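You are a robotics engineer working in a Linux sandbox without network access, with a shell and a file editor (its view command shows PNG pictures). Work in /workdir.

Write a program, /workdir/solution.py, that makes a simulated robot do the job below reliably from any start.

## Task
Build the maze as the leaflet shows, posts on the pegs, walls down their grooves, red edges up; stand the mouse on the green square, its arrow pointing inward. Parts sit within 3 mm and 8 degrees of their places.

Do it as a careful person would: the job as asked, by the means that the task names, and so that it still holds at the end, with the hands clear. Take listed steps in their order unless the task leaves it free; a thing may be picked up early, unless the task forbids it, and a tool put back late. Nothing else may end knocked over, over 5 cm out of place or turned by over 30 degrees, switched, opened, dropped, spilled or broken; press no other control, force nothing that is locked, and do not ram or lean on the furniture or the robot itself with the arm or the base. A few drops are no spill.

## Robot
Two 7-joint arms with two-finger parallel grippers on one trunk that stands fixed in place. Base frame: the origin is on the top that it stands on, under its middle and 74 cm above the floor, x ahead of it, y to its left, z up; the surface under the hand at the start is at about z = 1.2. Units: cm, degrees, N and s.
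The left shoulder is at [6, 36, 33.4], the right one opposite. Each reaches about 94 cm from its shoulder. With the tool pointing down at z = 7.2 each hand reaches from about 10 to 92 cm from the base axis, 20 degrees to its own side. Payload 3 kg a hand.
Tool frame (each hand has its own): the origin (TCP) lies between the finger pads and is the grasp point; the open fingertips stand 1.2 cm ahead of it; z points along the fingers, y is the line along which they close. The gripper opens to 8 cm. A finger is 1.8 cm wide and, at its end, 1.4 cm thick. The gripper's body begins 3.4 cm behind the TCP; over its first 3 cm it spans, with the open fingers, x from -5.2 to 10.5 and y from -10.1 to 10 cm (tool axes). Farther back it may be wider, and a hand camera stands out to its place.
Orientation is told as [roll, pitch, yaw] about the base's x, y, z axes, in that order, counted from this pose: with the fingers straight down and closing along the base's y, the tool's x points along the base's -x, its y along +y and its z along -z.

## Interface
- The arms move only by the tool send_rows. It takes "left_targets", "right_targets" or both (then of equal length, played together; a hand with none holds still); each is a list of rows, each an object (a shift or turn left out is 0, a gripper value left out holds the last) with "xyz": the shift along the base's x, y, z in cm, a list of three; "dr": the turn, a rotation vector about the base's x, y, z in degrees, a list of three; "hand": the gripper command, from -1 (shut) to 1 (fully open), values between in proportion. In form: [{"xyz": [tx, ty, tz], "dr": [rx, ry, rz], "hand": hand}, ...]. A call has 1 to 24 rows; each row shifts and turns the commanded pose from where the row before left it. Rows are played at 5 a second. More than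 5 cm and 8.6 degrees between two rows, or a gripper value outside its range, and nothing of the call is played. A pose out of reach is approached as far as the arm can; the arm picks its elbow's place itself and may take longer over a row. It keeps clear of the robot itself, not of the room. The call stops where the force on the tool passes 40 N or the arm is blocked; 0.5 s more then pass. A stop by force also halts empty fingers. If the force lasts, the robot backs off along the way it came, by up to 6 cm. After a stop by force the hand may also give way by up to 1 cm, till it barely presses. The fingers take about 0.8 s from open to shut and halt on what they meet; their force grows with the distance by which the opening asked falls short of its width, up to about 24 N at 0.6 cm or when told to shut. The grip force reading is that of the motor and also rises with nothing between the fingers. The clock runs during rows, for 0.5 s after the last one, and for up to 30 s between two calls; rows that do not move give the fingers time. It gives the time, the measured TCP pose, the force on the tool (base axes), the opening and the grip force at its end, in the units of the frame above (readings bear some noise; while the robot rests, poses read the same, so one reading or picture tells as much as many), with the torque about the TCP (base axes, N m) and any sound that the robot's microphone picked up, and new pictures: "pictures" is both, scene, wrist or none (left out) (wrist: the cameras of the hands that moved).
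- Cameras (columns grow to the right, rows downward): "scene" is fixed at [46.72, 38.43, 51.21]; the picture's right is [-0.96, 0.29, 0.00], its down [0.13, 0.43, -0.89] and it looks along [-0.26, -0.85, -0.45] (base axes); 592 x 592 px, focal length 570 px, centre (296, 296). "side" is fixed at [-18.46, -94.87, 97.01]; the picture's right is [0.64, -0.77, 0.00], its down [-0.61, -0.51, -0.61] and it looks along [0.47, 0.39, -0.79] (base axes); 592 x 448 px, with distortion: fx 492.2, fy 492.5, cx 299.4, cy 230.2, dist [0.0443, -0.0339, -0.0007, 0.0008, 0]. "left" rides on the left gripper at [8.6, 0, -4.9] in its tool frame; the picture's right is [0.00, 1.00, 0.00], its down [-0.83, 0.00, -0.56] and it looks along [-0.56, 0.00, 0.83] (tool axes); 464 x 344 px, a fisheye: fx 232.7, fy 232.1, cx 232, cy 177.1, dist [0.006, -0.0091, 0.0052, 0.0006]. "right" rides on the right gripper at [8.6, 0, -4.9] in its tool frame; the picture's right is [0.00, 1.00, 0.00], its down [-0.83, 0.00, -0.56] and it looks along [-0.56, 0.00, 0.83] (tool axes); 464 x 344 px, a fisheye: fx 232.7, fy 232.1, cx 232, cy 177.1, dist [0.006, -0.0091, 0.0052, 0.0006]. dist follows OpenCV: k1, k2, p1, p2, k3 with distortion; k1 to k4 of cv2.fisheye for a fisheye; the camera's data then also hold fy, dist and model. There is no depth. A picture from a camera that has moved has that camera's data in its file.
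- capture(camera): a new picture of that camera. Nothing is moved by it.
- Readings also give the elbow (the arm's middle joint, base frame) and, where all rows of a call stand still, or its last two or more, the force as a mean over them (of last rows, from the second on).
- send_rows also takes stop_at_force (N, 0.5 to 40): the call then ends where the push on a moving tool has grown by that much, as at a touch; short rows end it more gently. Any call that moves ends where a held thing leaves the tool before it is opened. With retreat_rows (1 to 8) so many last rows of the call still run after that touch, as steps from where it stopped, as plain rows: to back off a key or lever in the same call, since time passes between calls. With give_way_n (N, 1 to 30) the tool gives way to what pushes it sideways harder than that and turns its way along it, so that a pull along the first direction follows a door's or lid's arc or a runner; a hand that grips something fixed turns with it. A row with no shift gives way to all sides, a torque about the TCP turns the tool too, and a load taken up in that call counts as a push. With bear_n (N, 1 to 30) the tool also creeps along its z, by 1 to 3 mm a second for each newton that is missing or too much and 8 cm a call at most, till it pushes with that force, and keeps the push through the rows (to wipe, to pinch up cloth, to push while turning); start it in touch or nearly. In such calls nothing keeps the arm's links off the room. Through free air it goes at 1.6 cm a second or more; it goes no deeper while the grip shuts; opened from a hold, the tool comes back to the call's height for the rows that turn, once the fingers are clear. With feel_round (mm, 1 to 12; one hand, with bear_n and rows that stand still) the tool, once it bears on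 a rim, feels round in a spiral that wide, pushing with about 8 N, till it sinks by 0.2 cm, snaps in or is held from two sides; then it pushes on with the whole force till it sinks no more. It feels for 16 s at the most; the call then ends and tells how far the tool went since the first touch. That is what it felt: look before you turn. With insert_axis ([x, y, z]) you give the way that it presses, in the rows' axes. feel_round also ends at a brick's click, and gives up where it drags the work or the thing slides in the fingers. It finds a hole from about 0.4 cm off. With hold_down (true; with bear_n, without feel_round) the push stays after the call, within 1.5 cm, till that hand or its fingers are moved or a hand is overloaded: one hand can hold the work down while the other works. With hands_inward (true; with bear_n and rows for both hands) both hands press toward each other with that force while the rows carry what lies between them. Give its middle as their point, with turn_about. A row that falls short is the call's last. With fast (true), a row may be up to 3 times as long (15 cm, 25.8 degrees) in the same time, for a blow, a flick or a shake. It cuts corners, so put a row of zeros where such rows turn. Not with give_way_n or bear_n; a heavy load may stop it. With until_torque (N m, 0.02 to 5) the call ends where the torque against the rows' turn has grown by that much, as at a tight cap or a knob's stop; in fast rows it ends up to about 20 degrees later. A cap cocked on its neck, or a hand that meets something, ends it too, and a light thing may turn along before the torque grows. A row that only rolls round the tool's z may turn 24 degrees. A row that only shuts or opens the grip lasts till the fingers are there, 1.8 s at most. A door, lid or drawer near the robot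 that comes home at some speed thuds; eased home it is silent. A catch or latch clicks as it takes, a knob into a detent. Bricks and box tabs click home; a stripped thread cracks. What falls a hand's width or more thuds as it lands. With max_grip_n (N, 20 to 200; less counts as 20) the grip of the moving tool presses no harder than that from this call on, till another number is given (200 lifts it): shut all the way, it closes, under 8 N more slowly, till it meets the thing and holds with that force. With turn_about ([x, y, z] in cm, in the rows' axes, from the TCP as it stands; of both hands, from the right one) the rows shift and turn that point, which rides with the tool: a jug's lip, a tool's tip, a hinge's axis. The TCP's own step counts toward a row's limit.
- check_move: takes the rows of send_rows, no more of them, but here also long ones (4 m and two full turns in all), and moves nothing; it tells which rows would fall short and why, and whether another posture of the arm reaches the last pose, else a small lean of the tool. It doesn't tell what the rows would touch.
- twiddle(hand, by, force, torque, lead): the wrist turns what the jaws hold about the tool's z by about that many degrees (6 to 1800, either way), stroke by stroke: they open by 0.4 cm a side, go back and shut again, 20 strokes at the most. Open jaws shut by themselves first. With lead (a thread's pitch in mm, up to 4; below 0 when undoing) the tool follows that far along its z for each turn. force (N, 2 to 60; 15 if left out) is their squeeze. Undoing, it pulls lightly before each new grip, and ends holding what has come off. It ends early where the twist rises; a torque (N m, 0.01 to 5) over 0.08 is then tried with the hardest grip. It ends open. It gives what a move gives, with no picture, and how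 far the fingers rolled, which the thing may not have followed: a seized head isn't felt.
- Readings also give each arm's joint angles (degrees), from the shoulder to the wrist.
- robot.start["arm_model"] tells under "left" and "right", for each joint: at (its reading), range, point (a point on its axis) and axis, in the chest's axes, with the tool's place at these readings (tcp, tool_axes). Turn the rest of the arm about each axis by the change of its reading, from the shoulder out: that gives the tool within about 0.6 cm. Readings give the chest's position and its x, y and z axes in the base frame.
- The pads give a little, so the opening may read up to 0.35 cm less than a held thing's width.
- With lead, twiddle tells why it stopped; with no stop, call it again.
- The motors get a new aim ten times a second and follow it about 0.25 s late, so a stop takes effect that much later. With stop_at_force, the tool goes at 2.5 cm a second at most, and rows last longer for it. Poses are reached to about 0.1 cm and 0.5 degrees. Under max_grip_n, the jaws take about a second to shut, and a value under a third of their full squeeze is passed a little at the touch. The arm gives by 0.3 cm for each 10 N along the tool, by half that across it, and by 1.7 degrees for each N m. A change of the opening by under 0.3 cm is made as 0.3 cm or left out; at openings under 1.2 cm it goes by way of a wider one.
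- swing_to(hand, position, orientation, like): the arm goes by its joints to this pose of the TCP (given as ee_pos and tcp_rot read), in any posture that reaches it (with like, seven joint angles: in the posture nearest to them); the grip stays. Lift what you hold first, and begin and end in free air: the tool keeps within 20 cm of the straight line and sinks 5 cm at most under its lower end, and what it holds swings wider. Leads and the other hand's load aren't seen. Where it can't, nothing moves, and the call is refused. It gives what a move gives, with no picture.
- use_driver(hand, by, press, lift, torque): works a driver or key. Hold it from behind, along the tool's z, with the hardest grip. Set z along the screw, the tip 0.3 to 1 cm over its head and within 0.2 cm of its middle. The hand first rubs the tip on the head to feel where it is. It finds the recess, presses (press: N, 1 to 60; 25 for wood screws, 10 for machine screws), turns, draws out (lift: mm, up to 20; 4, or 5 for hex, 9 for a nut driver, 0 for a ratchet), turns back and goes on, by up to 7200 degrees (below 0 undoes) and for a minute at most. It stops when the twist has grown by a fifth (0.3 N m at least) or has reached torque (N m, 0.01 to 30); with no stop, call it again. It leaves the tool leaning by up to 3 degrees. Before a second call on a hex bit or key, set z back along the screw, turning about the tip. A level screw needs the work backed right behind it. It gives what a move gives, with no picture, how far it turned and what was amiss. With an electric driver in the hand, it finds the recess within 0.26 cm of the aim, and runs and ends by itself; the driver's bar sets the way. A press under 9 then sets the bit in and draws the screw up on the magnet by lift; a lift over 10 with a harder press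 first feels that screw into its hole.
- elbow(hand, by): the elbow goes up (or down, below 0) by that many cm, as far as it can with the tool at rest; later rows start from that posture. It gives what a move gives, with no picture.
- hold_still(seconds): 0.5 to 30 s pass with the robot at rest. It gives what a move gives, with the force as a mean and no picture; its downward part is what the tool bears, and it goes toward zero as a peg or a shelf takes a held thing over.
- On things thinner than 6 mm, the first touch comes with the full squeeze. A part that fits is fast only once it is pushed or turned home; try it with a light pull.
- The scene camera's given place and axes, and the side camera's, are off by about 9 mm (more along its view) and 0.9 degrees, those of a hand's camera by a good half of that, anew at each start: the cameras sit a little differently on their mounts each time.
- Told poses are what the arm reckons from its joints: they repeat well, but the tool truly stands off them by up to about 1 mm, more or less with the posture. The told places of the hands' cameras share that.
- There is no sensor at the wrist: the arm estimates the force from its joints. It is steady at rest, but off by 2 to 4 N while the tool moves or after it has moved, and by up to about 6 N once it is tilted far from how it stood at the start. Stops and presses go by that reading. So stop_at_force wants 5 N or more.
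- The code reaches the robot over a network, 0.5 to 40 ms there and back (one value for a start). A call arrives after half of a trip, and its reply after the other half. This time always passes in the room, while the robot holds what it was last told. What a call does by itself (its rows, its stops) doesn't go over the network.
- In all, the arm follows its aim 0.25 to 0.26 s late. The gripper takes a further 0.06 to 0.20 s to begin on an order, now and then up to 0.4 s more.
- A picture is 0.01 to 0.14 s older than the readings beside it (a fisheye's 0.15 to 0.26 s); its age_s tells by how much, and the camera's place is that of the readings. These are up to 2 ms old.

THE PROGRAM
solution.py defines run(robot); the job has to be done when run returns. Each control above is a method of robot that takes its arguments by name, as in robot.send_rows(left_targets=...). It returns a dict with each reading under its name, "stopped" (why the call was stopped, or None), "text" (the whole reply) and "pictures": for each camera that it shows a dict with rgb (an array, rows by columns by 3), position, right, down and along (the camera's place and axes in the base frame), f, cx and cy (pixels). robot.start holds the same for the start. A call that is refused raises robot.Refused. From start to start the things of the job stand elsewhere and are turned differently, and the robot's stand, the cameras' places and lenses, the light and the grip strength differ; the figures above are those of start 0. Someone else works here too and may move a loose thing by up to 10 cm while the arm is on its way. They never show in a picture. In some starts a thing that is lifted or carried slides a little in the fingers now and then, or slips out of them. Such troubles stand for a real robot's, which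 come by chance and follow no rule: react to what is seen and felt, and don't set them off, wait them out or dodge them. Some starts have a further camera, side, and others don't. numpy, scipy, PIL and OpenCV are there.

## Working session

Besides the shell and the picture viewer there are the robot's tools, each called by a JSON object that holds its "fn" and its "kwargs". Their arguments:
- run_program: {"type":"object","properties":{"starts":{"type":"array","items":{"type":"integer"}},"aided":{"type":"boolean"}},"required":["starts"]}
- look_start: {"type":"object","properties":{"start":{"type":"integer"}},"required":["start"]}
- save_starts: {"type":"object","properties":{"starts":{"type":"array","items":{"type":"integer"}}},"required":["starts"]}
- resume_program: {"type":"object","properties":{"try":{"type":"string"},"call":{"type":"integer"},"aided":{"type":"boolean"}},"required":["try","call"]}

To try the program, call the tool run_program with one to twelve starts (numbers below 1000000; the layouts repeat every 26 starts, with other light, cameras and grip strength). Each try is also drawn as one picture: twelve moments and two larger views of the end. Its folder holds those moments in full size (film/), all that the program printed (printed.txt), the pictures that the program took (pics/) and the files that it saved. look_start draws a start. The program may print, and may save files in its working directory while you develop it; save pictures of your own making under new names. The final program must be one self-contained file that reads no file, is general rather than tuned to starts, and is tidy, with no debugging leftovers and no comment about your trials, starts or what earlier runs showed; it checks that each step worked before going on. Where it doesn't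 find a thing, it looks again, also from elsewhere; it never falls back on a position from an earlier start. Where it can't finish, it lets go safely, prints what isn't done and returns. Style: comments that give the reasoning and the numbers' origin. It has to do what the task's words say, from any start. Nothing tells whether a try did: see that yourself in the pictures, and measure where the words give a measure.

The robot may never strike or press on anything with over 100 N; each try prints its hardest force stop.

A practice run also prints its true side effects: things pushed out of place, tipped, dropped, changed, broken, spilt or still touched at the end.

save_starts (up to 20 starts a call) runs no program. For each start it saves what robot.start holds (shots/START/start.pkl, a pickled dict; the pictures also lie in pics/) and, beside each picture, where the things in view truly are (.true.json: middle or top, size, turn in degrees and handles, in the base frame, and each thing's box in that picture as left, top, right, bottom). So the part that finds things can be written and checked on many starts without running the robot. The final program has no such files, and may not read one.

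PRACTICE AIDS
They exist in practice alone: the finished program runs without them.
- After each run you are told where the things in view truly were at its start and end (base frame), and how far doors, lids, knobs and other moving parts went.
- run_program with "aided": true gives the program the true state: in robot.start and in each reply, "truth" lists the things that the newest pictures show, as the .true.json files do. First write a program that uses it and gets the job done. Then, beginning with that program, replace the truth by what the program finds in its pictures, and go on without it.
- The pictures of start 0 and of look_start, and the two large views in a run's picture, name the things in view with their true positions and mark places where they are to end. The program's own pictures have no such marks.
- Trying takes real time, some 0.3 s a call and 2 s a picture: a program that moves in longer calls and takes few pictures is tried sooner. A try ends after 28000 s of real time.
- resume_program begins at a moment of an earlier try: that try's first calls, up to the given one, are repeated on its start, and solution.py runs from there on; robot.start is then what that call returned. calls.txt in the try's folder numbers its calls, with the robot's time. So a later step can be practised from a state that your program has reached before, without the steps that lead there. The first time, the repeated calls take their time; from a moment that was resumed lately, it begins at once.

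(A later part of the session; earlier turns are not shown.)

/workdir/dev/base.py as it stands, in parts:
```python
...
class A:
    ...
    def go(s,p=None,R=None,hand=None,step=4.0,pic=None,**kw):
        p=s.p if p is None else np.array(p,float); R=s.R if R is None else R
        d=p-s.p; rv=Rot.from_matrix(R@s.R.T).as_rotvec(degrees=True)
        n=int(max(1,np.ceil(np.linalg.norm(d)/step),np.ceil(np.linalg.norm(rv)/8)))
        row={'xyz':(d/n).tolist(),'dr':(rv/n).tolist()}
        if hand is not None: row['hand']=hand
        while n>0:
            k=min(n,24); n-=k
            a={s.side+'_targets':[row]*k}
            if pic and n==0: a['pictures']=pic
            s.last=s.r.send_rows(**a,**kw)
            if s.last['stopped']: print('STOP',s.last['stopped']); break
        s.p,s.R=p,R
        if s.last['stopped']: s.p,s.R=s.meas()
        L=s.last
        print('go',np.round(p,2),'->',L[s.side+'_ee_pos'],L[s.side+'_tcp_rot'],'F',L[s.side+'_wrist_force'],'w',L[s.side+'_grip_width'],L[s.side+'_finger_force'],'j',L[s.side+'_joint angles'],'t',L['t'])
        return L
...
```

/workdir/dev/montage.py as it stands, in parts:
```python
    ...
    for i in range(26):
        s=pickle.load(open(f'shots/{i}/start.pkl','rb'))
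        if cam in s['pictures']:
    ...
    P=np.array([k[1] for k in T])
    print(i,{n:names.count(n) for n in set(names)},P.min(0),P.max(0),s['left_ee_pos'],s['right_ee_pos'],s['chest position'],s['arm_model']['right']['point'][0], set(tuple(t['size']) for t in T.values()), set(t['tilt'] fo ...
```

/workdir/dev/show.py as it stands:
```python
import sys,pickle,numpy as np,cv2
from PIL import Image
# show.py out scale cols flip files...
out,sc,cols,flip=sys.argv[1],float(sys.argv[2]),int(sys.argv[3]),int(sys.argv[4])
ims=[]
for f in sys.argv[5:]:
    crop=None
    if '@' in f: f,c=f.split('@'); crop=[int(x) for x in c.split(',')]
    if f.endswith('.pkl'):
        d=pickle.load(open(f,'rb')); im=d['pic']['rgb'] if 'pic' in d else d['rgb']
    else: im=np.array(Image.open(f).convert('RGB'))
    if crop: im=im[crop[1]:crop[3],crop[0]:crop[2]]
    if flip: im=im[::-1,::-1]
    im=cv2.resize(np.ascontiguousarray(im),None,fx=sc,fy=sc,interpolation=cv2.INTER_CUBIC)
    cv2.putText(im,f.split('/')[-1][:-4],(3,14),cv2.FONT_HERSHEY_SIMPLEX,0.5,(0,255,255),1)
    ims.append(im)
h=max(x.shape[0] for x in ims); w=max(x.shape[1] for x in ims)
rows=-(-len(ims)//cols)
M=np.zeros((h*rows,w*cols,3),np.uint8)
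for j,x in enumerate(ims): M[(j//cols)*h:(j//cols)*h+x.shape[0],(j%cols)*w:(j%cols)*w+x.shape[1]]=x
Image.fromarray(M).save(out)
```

View /workdir/view/a.png

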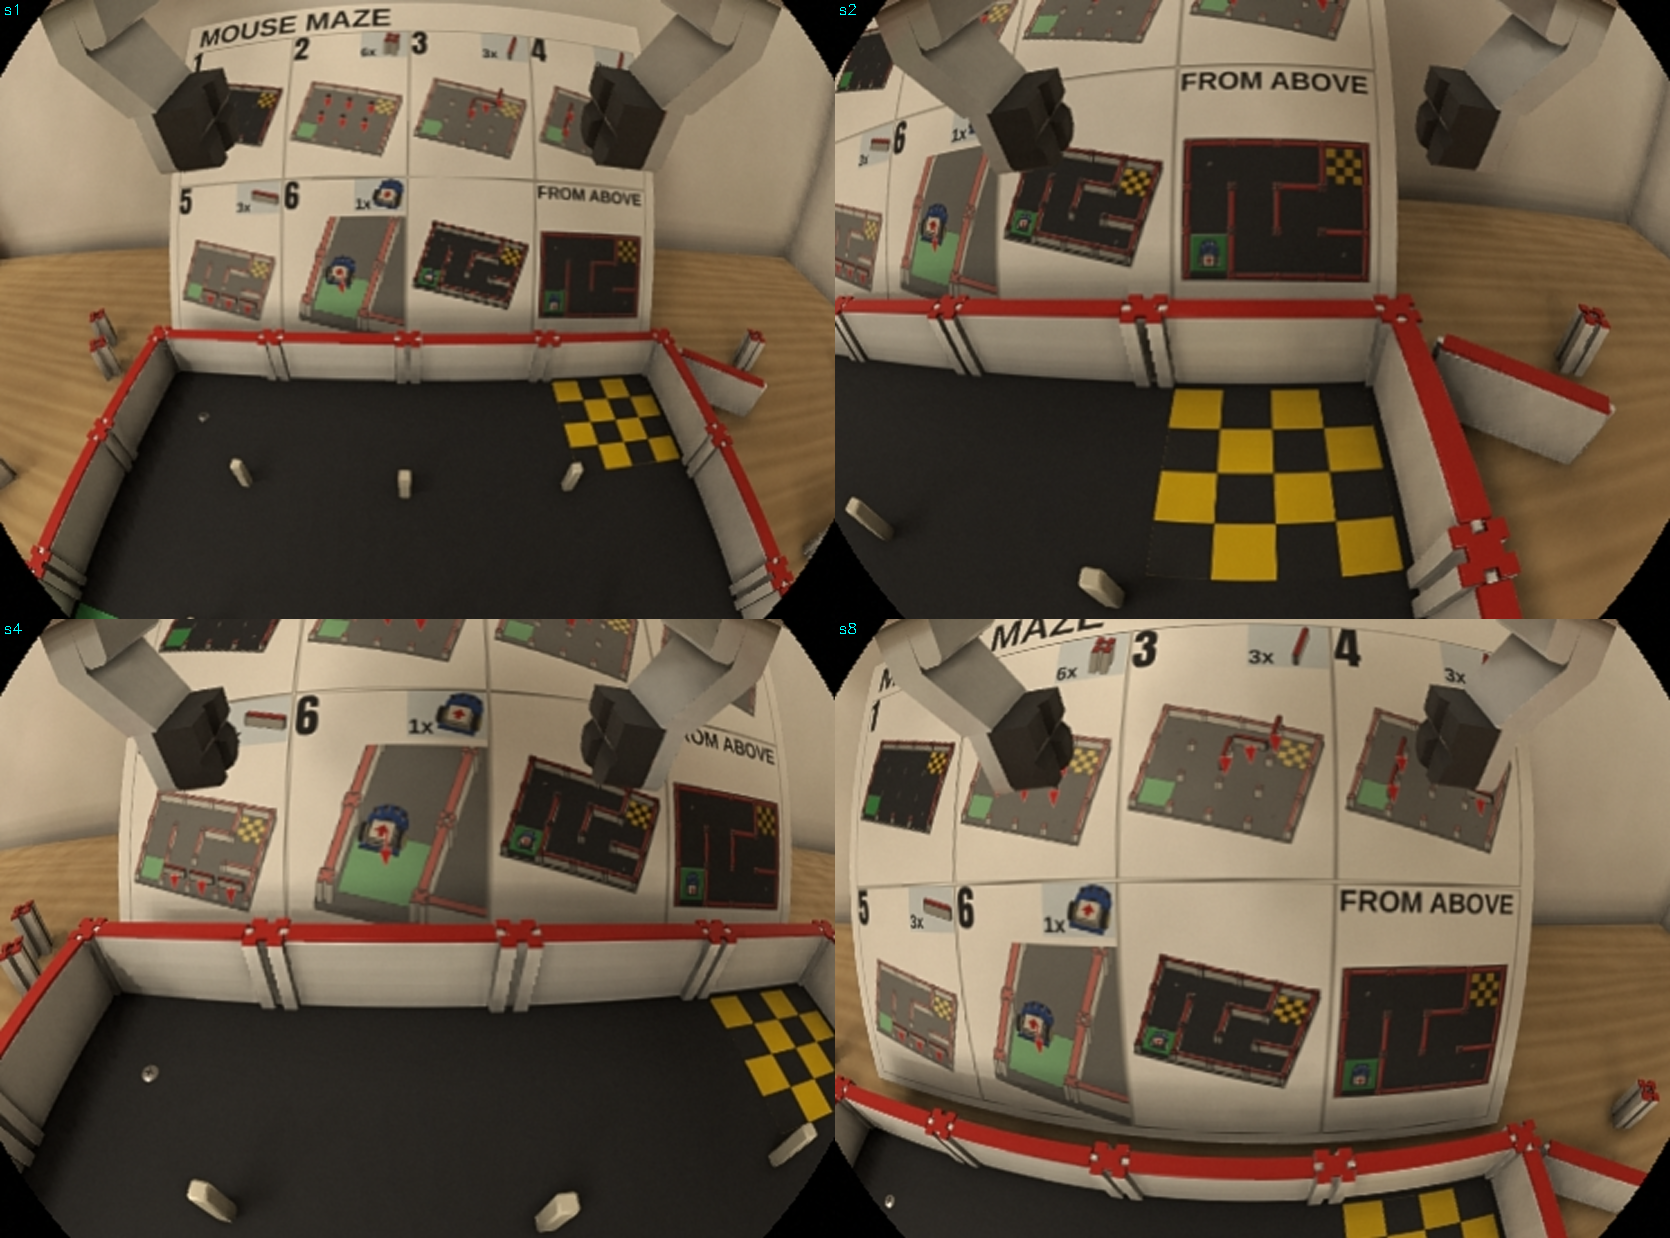

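View /workdir/view/b.png

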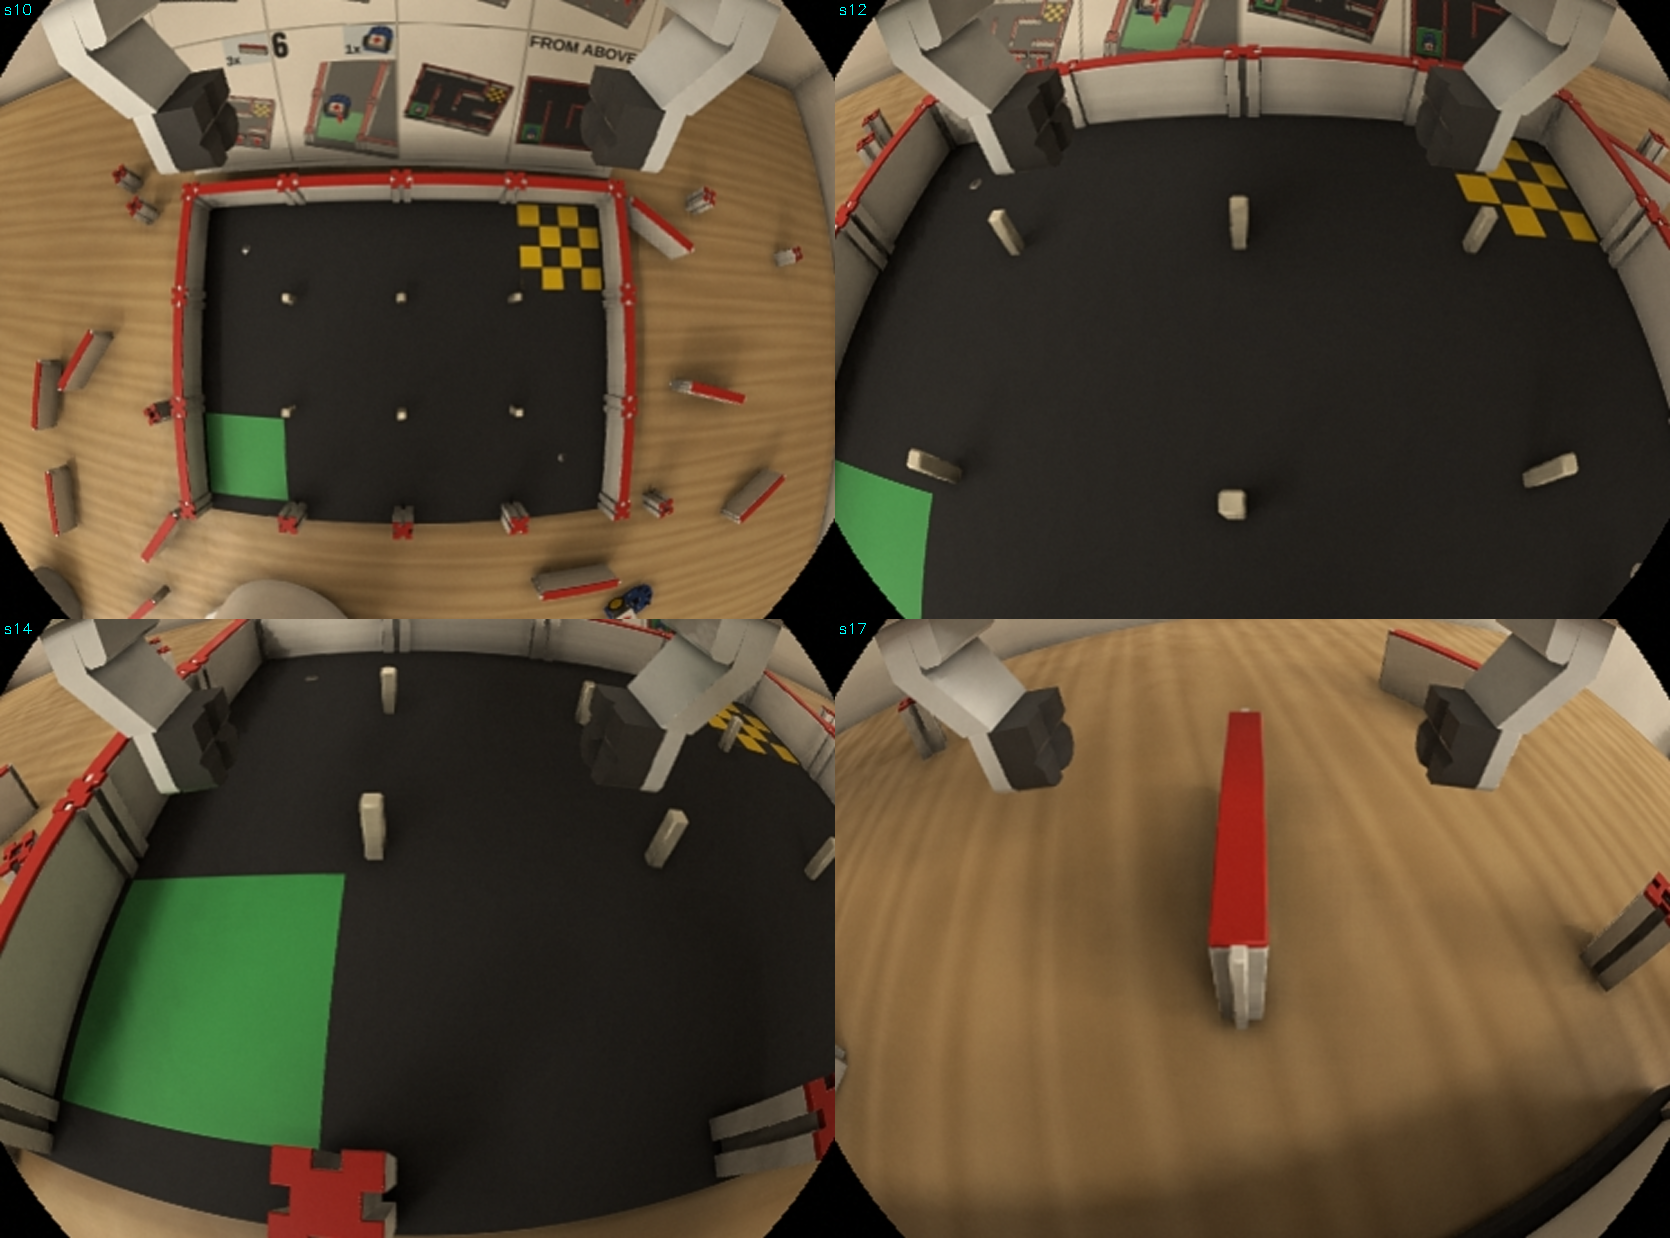

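```bash
cd /workdir && cat > dev/cam.py <<'E'
import numpy as np, cv2
def project(c,P):
    P=np.asarray(P,float); M=np.array([c['right'],c['down'],c['along']])
    q=(P-c['position'])@M.T
    fx=c['f']; fy=c.get('fy',fx); m=c.get('model')
    if m=='fisheye':
        r=np.hypot(q[...,0],q[...,1])+1e-12; t=np.arctan2(r,q[...,2]); k=c['dist']; t2=t*t
        d=t*(1+t2*(k[0]+t2*(k[1]+t2*(k[2]+t2*k[3]))))/r
        x,y=q[...,0]*d,q[...,1]*d
    else:
        x,y=q[...,0]/q[...,2],q[...,1]/q[...,2]
        if m:
            k1,k2,p1,p2,k3=c['dist']; r2=x*x+y*y; g=1+r2*(k1+r2*(k2+r2*k3))
            x,y=x*g+2*p1*x*y+p2*(r2+2*x*x),y*g+p1*(r2+2*y*y)+2*p2*x*y
    return np.stack([fx*x+c['cx'],fy*y+c['cy']],-1)
def ortho(c,o,ex,ey,w,h,res):
    u,v=np.meshgrid(np.arange(int(w/res))*res,np.arange(int(h/res))*res)
    P=np.array(o)+u[...,None]*np.array(ex)+v[...,None]*np.array(ey)
    uv=project(c,P).astype(np.float32)
    return cv2.remap(c['rgb'],uv[...,0],uv[...,1],cv2.INTER_CUBIC)
E
cat > dev/leaf.py <<'E'
import sys; sys.path.insert(0,'dev')
from cam import *
import pickle
from PIL import Image
ims=[]
for i in range(26):
    s=pickle.load(open(f'shots/{i}/start.pkl','rb'))
    best=None
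    for n in ['scene','side']:
        c=s['pictures'][n]
        im=ortho(c,[70,40,1.2],[0,-1,0],[-1,0,0],130,70,0.2)
        hsv=cv2.cvtColor(im,cv2.COLOR_RGB2HSV)
        g=((hsv[...,0]>45)&(hsv[...,0]<80)&(hsv[...,1]>100)).astype(np.uint8)
        k,l,st,ce=cv2.connectedComponentsWithStats(g)
        if k>1:
            j=1+np.argmax(st[1:,4])
            if best is None or st[j,4]>best[0]: best=(st[j,4],70-ce[j,1]*.2,40-ce[j,0]*.2)
    print(i,np.round(best,1), np.round(s['pictures']['scene']['position']), round(s['pictures']['scene']['f']), np.round(s['pictures']['side']['position']),s['pictures']['right']['f'],s['pictures']['left']['f'])
    gx,gy=best[1:]
    c=s['pictures']['side']
    ims.append(ortho(c,[gx+28+17,gy+10,25],[0,-1,0],[-.57,0,-.82],50,32,0.15))
    cv2.putText(ims[-1],str(i),(3,14),0,0.5,(0,255,255),1)
while len(ims)%5: ims.append(ims[0]*0)
Image.fromarray(np.vstack([np.hstack(ims[k:k+5]) for k in range(0,len(ims),5)])).save('view/a.png')
E
python3 dev/leaf.py
```

```text
0 [1588.    27.5  -34.8] [47. 38. 51.] 570 [-18. -95.  97.] 232.7 232.7
1 [ 70.   28.2 -19.4] [33. 57. 39.] 534 [-13. -31. 144.] 232.7 232.7
2 [1590.    27.1  -15.4] [54. 53. 58.] 635 [  4.   1. 110.] 232.7 232.7
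3 [1580.    26.7  -25.8] [-10.  -4.  88.] 253 [55. 38. 72.] 232.7 232.7
4 [1665.    26.3   -4.3] [ 51. 104.  67.] 813 [ -3.   3. 114.] 232.7 232.7
5 [1464.    27.5  -14.3] [54. 58. 51.] 609 [-9. 17. 98.] 232.7 232.7
6 [1663.    26.9   15.4] [43. 82. 50.] 677 [ 10.   5. 111.] 232.7 232.7
7 [1646.    27.4  -13.9] [38. 64. 55.] 622 [-15. -16. 149.] 232.7 232.7
8 [1432.    26.5  -24.3] [60. 48. 47.] 722 [-4. 11. 98.] 232.7 232.7
9 [1758.    25.5   15.1] [-9.  0. 88.] 275 [15. 76. 78.] 232.7 232.7
10 [1382.    27.9  -34.5] [26. 46. 56.] 686 [  3. -56. 116.] 232.7 232.7
11 [1677.    27.4   15.9] [ 49. 117.  59.] 813 [  3.  -4. 112.] 232.7 232.7
12 [1696.    27.6  -15.3] [-11.  -3.  88.] 255 [52. 47. 73.] 232.7 232.7
13 [1637.    26.4   -4.4] [33. 71. 60.] 653 [ -1.  -5. 116.] 232.7 232.7
14 [1348.    26.6  -24.2] [52. 46. 45.] 575 [-39.  26. 114.] 232.7 232.7
15 [1321.    25.9  -14.5] [42. 57. 54.] 590 [-39.  38. 105.] 232.7 232.7
16 [642.   27.7   9.9] [48. 90. 54.] 672 [-43. 134. 103.] 232.7 232.7
17 [1649.    27.5   -4.7] [61. 61. 57.] 593 [ -1.   4. 112.] 232.7 232.7
18 [1157.    27.6  -37. ] [60. 34. 48.] 558 [-78.  57. 111.] 232.7 232.7
19 [1662.    25.7  -14.8] [29. 65. 47.] 685 [  8. -20. 116.] 232.7 232.7
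20 [1350.    26.1  -24.2] [22. 91. 60.] 813 [-8. 18. 94.] 232.7 232.7
21 [1346.    27.1  -33.8] [-83.  70.  76.] 813 [19. 12. 95.] 232.7 232.7
22 [1651.    27.2  -16.1] [-10.  -4.  88.] 238 [29. 55. 70.] 232.7 232.7
23 [1681.    27.7   16.1] [ 34. 129.  69.] 709 [-11.  -1. 115.] 232.7 232.7
24 [1755.    28.1  -24.9] [-10.  -4.  89.] 256 [ 37. -42. 156.] 232.7 232.7
25 [1665.    26.2   -4.4] [ 48. 103.  67.] 813 [  9. -24. 111.] 232.7 232.7
```

View /workdir/view/a.png

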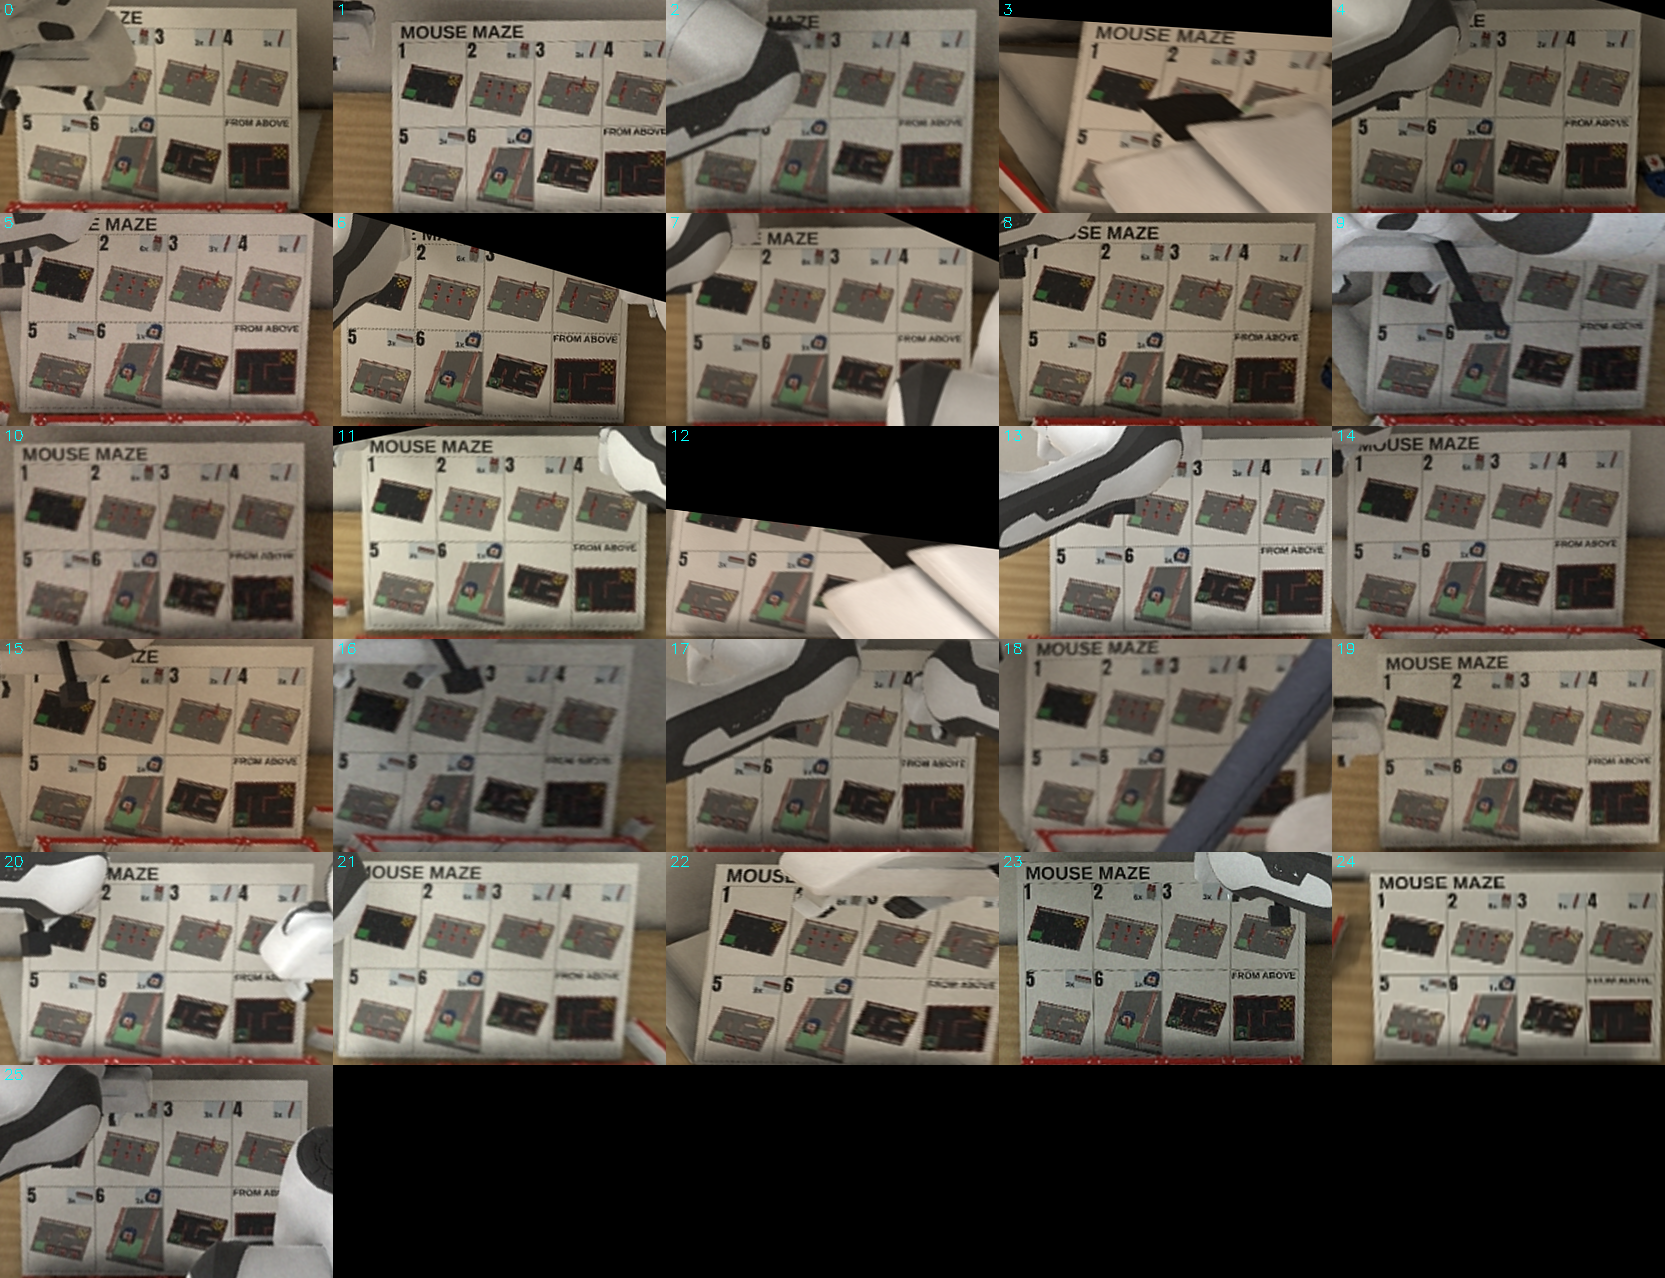

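```bash
cd /workdir && cat > dev/o1.py <<'E'
import sys; sys.path.insert(0,'dev')
from cam import *
import pickle
from PIL import Image
R='runs/004_start0/'
L=lambda n: pickle.load(open(R+n+'.pkl','rb'))['pic']
def grid(im,o,res,step=1):
    return im
a=ortho(L('s10'),[53,-27,4.8],[0,-1,0],[-1,0,0],44,34,0.05)
b=ortho(L('s8'),[53,-27,4.8],[0,-1,0],[-1,0,0],44,34,0.05)
c=ortho(L('s10'),[53,-27,1.2],[0,-1,0],[-1,0,0],44,34,0.05)
Image.fromarray(np.hstack([a,c])).save('view/a.png')
print({k:v for k,v in L('s10').items() if k!='rgb'})
E
python3 dev/o1.py; R=runs/004_start0;  python3 dev/show.py view/b.png 5 3 1 $R/s2.pkl@130,170,250,290 $R/s2.pkl@60,0,180,120 $R/s14.pkl@220,0,340,120 $R/s17.pkl@180,100,300,220 $R/s14.pkl@200,190,320,310 $R/s19.pkl@150,110,330,290
```

```text
{'position': array([ 36.92, -49.14,  38.53]), 'right': array([ 4.0e-04,  1.0e+00, -1.8e-03]), 'down': array([ 9.971e-01, -3.000e-04,  7.740e-02]), 'along': array([ 0.0774, -0.0018, -0.9971]), 'f': 232.7, 'cx': 232.0, 'cy': 177.1, 'fy': 232.1, 'dist': array([ 0.006 , -0.0091,  0.0052,  0.0006]), 'model': 'fisheye', 'age_s': 0.248}
```

View /workdir/view/a.png

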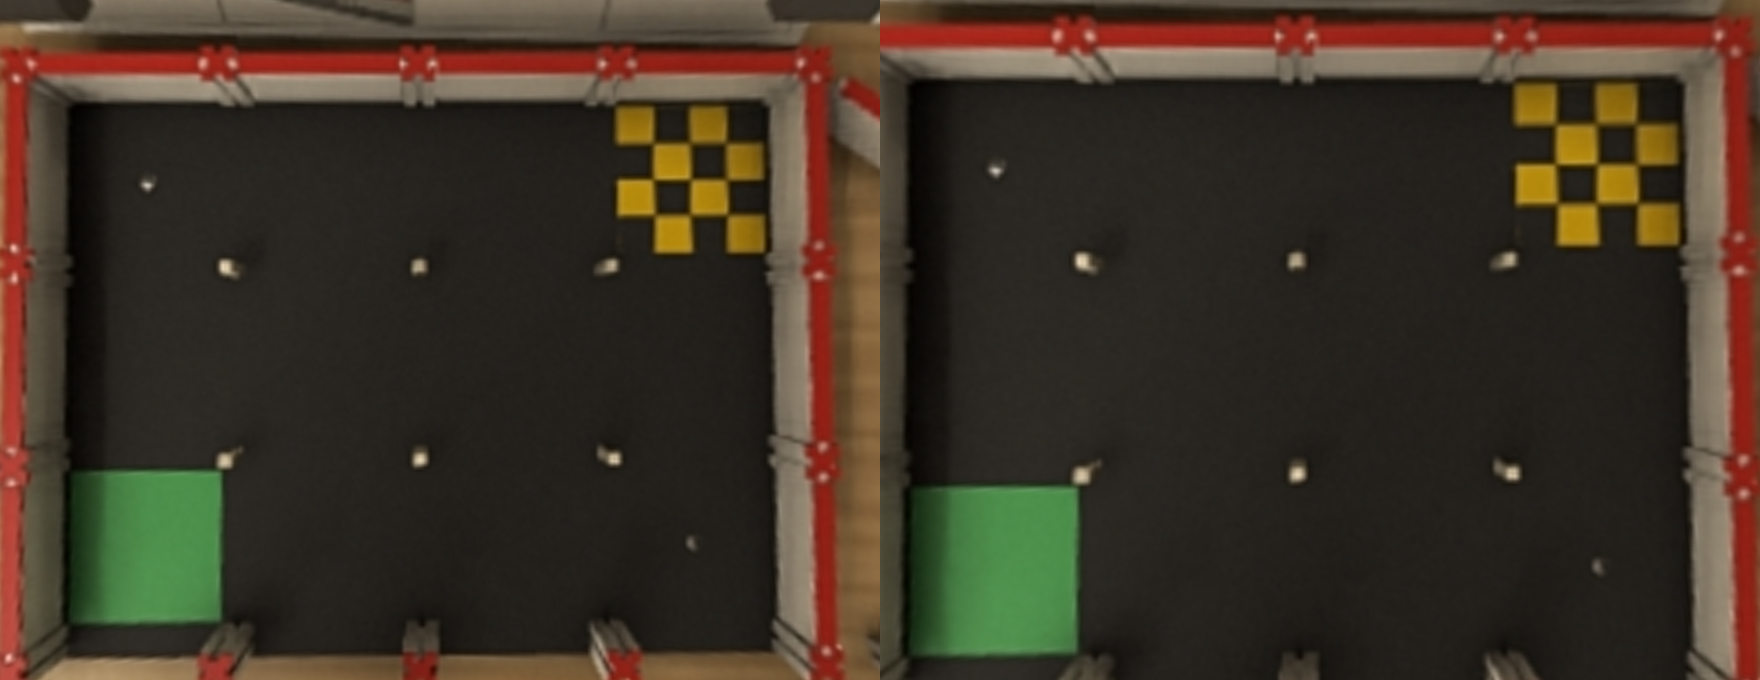

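View /workdir/view/b.png

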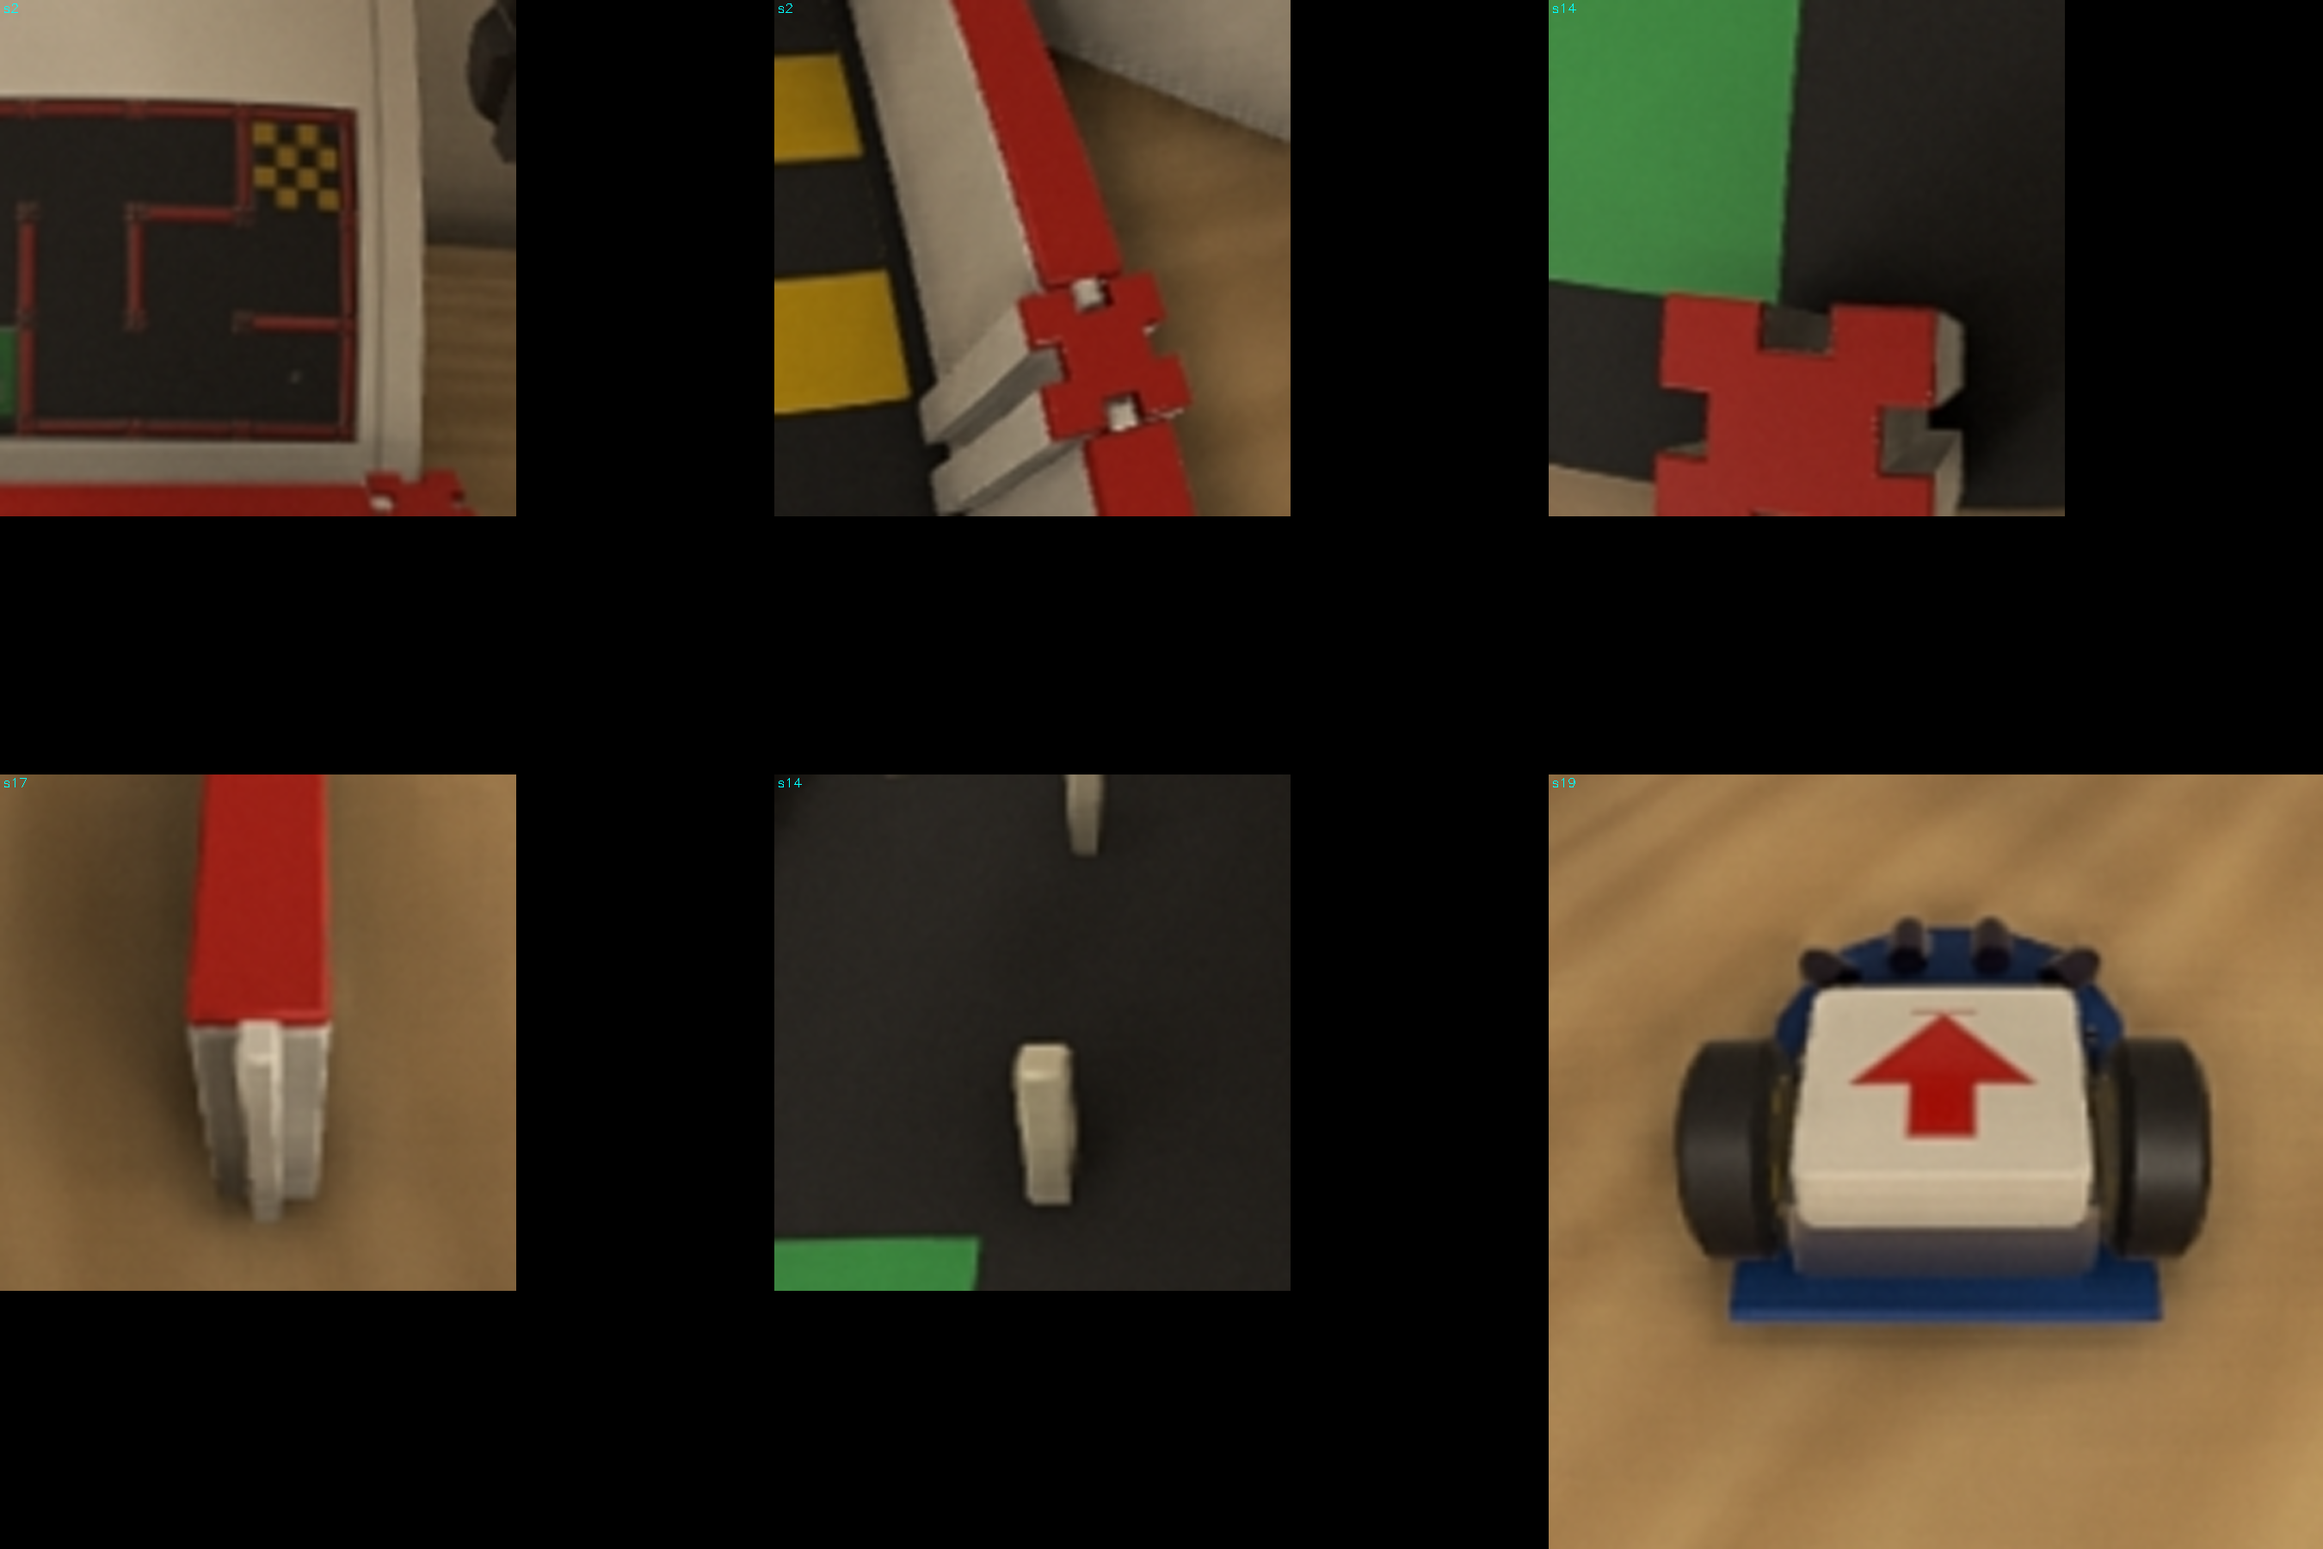

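```bash
cd /workdir && cat > dev/col.py <<'E'
import pickle, numpy as np, cv2
from PIL import Image
ims=[];ch=[]
for i in range(26):
    s=pickle.load(open(f'shots/{i}/start.pkl','rb'))
    for n in ['right']:
        im=s['pictures'][n]['rgb']
        ims.append(cv2.resize(im,None,fx=.6,fy=.6,interpolation=cv2.INTER_AREA))
        cv2.putText(ims[-1],str(i),(3,14),0,0.5,(0,255,255),1)
        x=im.reshape(-1,3).astype(float); x=x[(x.sum(1)>90)&(x.max(1)<250)]
        w=np.array([1,-2,1.]);
        for it in range(10):
            r=x@w/np.linalg.norm(w); W=1/(1+(r/2.5)**2)**2
            e,v=np.linalg.eigh((x*W[:,None]).T@x); w=v[:,0]*np.sign(-v[1,0])
        g=cv2.cvtColor(im,cv2.COLOR_RGB2GRAY).astype(float)
        print(i,np.round(w/-w[1]*2,2),'noise %.2f'%(np.median(np.abs(x@w))*1.48), 'finger',im[305:315,75:85].reshape(-1,3).mean(0).round())
while len(ims)%7: ims.append(ims[0]*0)
Image.fromarray(np.vstack([np.hstack(ims[k:k+7]) for k in range(0,len(ims),7)])).save('view/a.png')
E
python3 dev/col.py
```

```text
0 [ 1.07 -2.    0.98] noise 0.63 finger [135. 124. 107.]
1 [ 1.06 -2.    0.92] noise 1.09 finger [100.  93.  85.]
2 [ 1.12 -2.    0.89] noise 1.10 finger [111. 108. 100.]
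3 [ 1.06 -2.    0.96] noise 0.70 finger [141. 132. 118.]
4 [ 1.15 -2.    0.91] noise 0.71 finger [120. 119. 109.]
5 [ 1.09 -2.    0.93] noise 1.00 finger [130. 120. 103.]
6 [ 1.09 -2.    0.95] noise 0.67 finger [87. 82. 73.]
7 [ 1.11 -2.    0.92] noise 0.93 finger [114. 109. 100.]
8 [ 1.15 -2.    0.91] noise 0.64 finger [127. 128. 119.]
9 [ 1.14 -2.    0.84] noise 1.29 finger [87. 84. 84.]
10 [ 1.08 -2.    0.9 ] noise 0.71 finger [97. 89. 80.]
11 [ 1.11 -2.    0.92] noise 1.40 finger [103.  99.  87.]
12 [ 1.07 -2.    0.94] noise 1.06 finger [132. 121. 106.]
13 [ 1.18 -2.    0.87] noise 1.23 finger [138. 140. 134.]
14 [ 1.12 -2.    0.89] noise 0.56 finger [133. 129. 120.]
15 [ 1.08 -2.    0.93] noise 0.85 finger [133. 123. 110.]
16 [ 1.11 -2.    0.91] noise 0.58 finger [124. 120. 114.]
17 [ 1.13 -2.    0.9 ] noise 0.66 finger [104. 104.  99.]
18 [ 1.11 -2.    0.91] noise 0.91 finger [132. 127. 118.]
19 [ 1.16 -2.    0.9 ] noise 0.90 finger [105. 106.  99.]
20 [ 1.11 -2.    0.89] noise 0.69 finger [129. 122. 112.]
21 [ 1.19 -2.    0.86] noise 0.67 finger [125. 130. 126.]
22 [ 1.12 -2.    0.91] noise 0.62 finger [104. 101.  95.]
23 [ 1.15 -2.    0.89] noise 1.27 finger [162. 165. 161.]
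24 [ 1.14 -2.    0.91] noise 1.40 finger [160. 159. 149.]
25 [ 1.15 -2.    0.87] noise 1.00 finger [141. 140. 138.]
```

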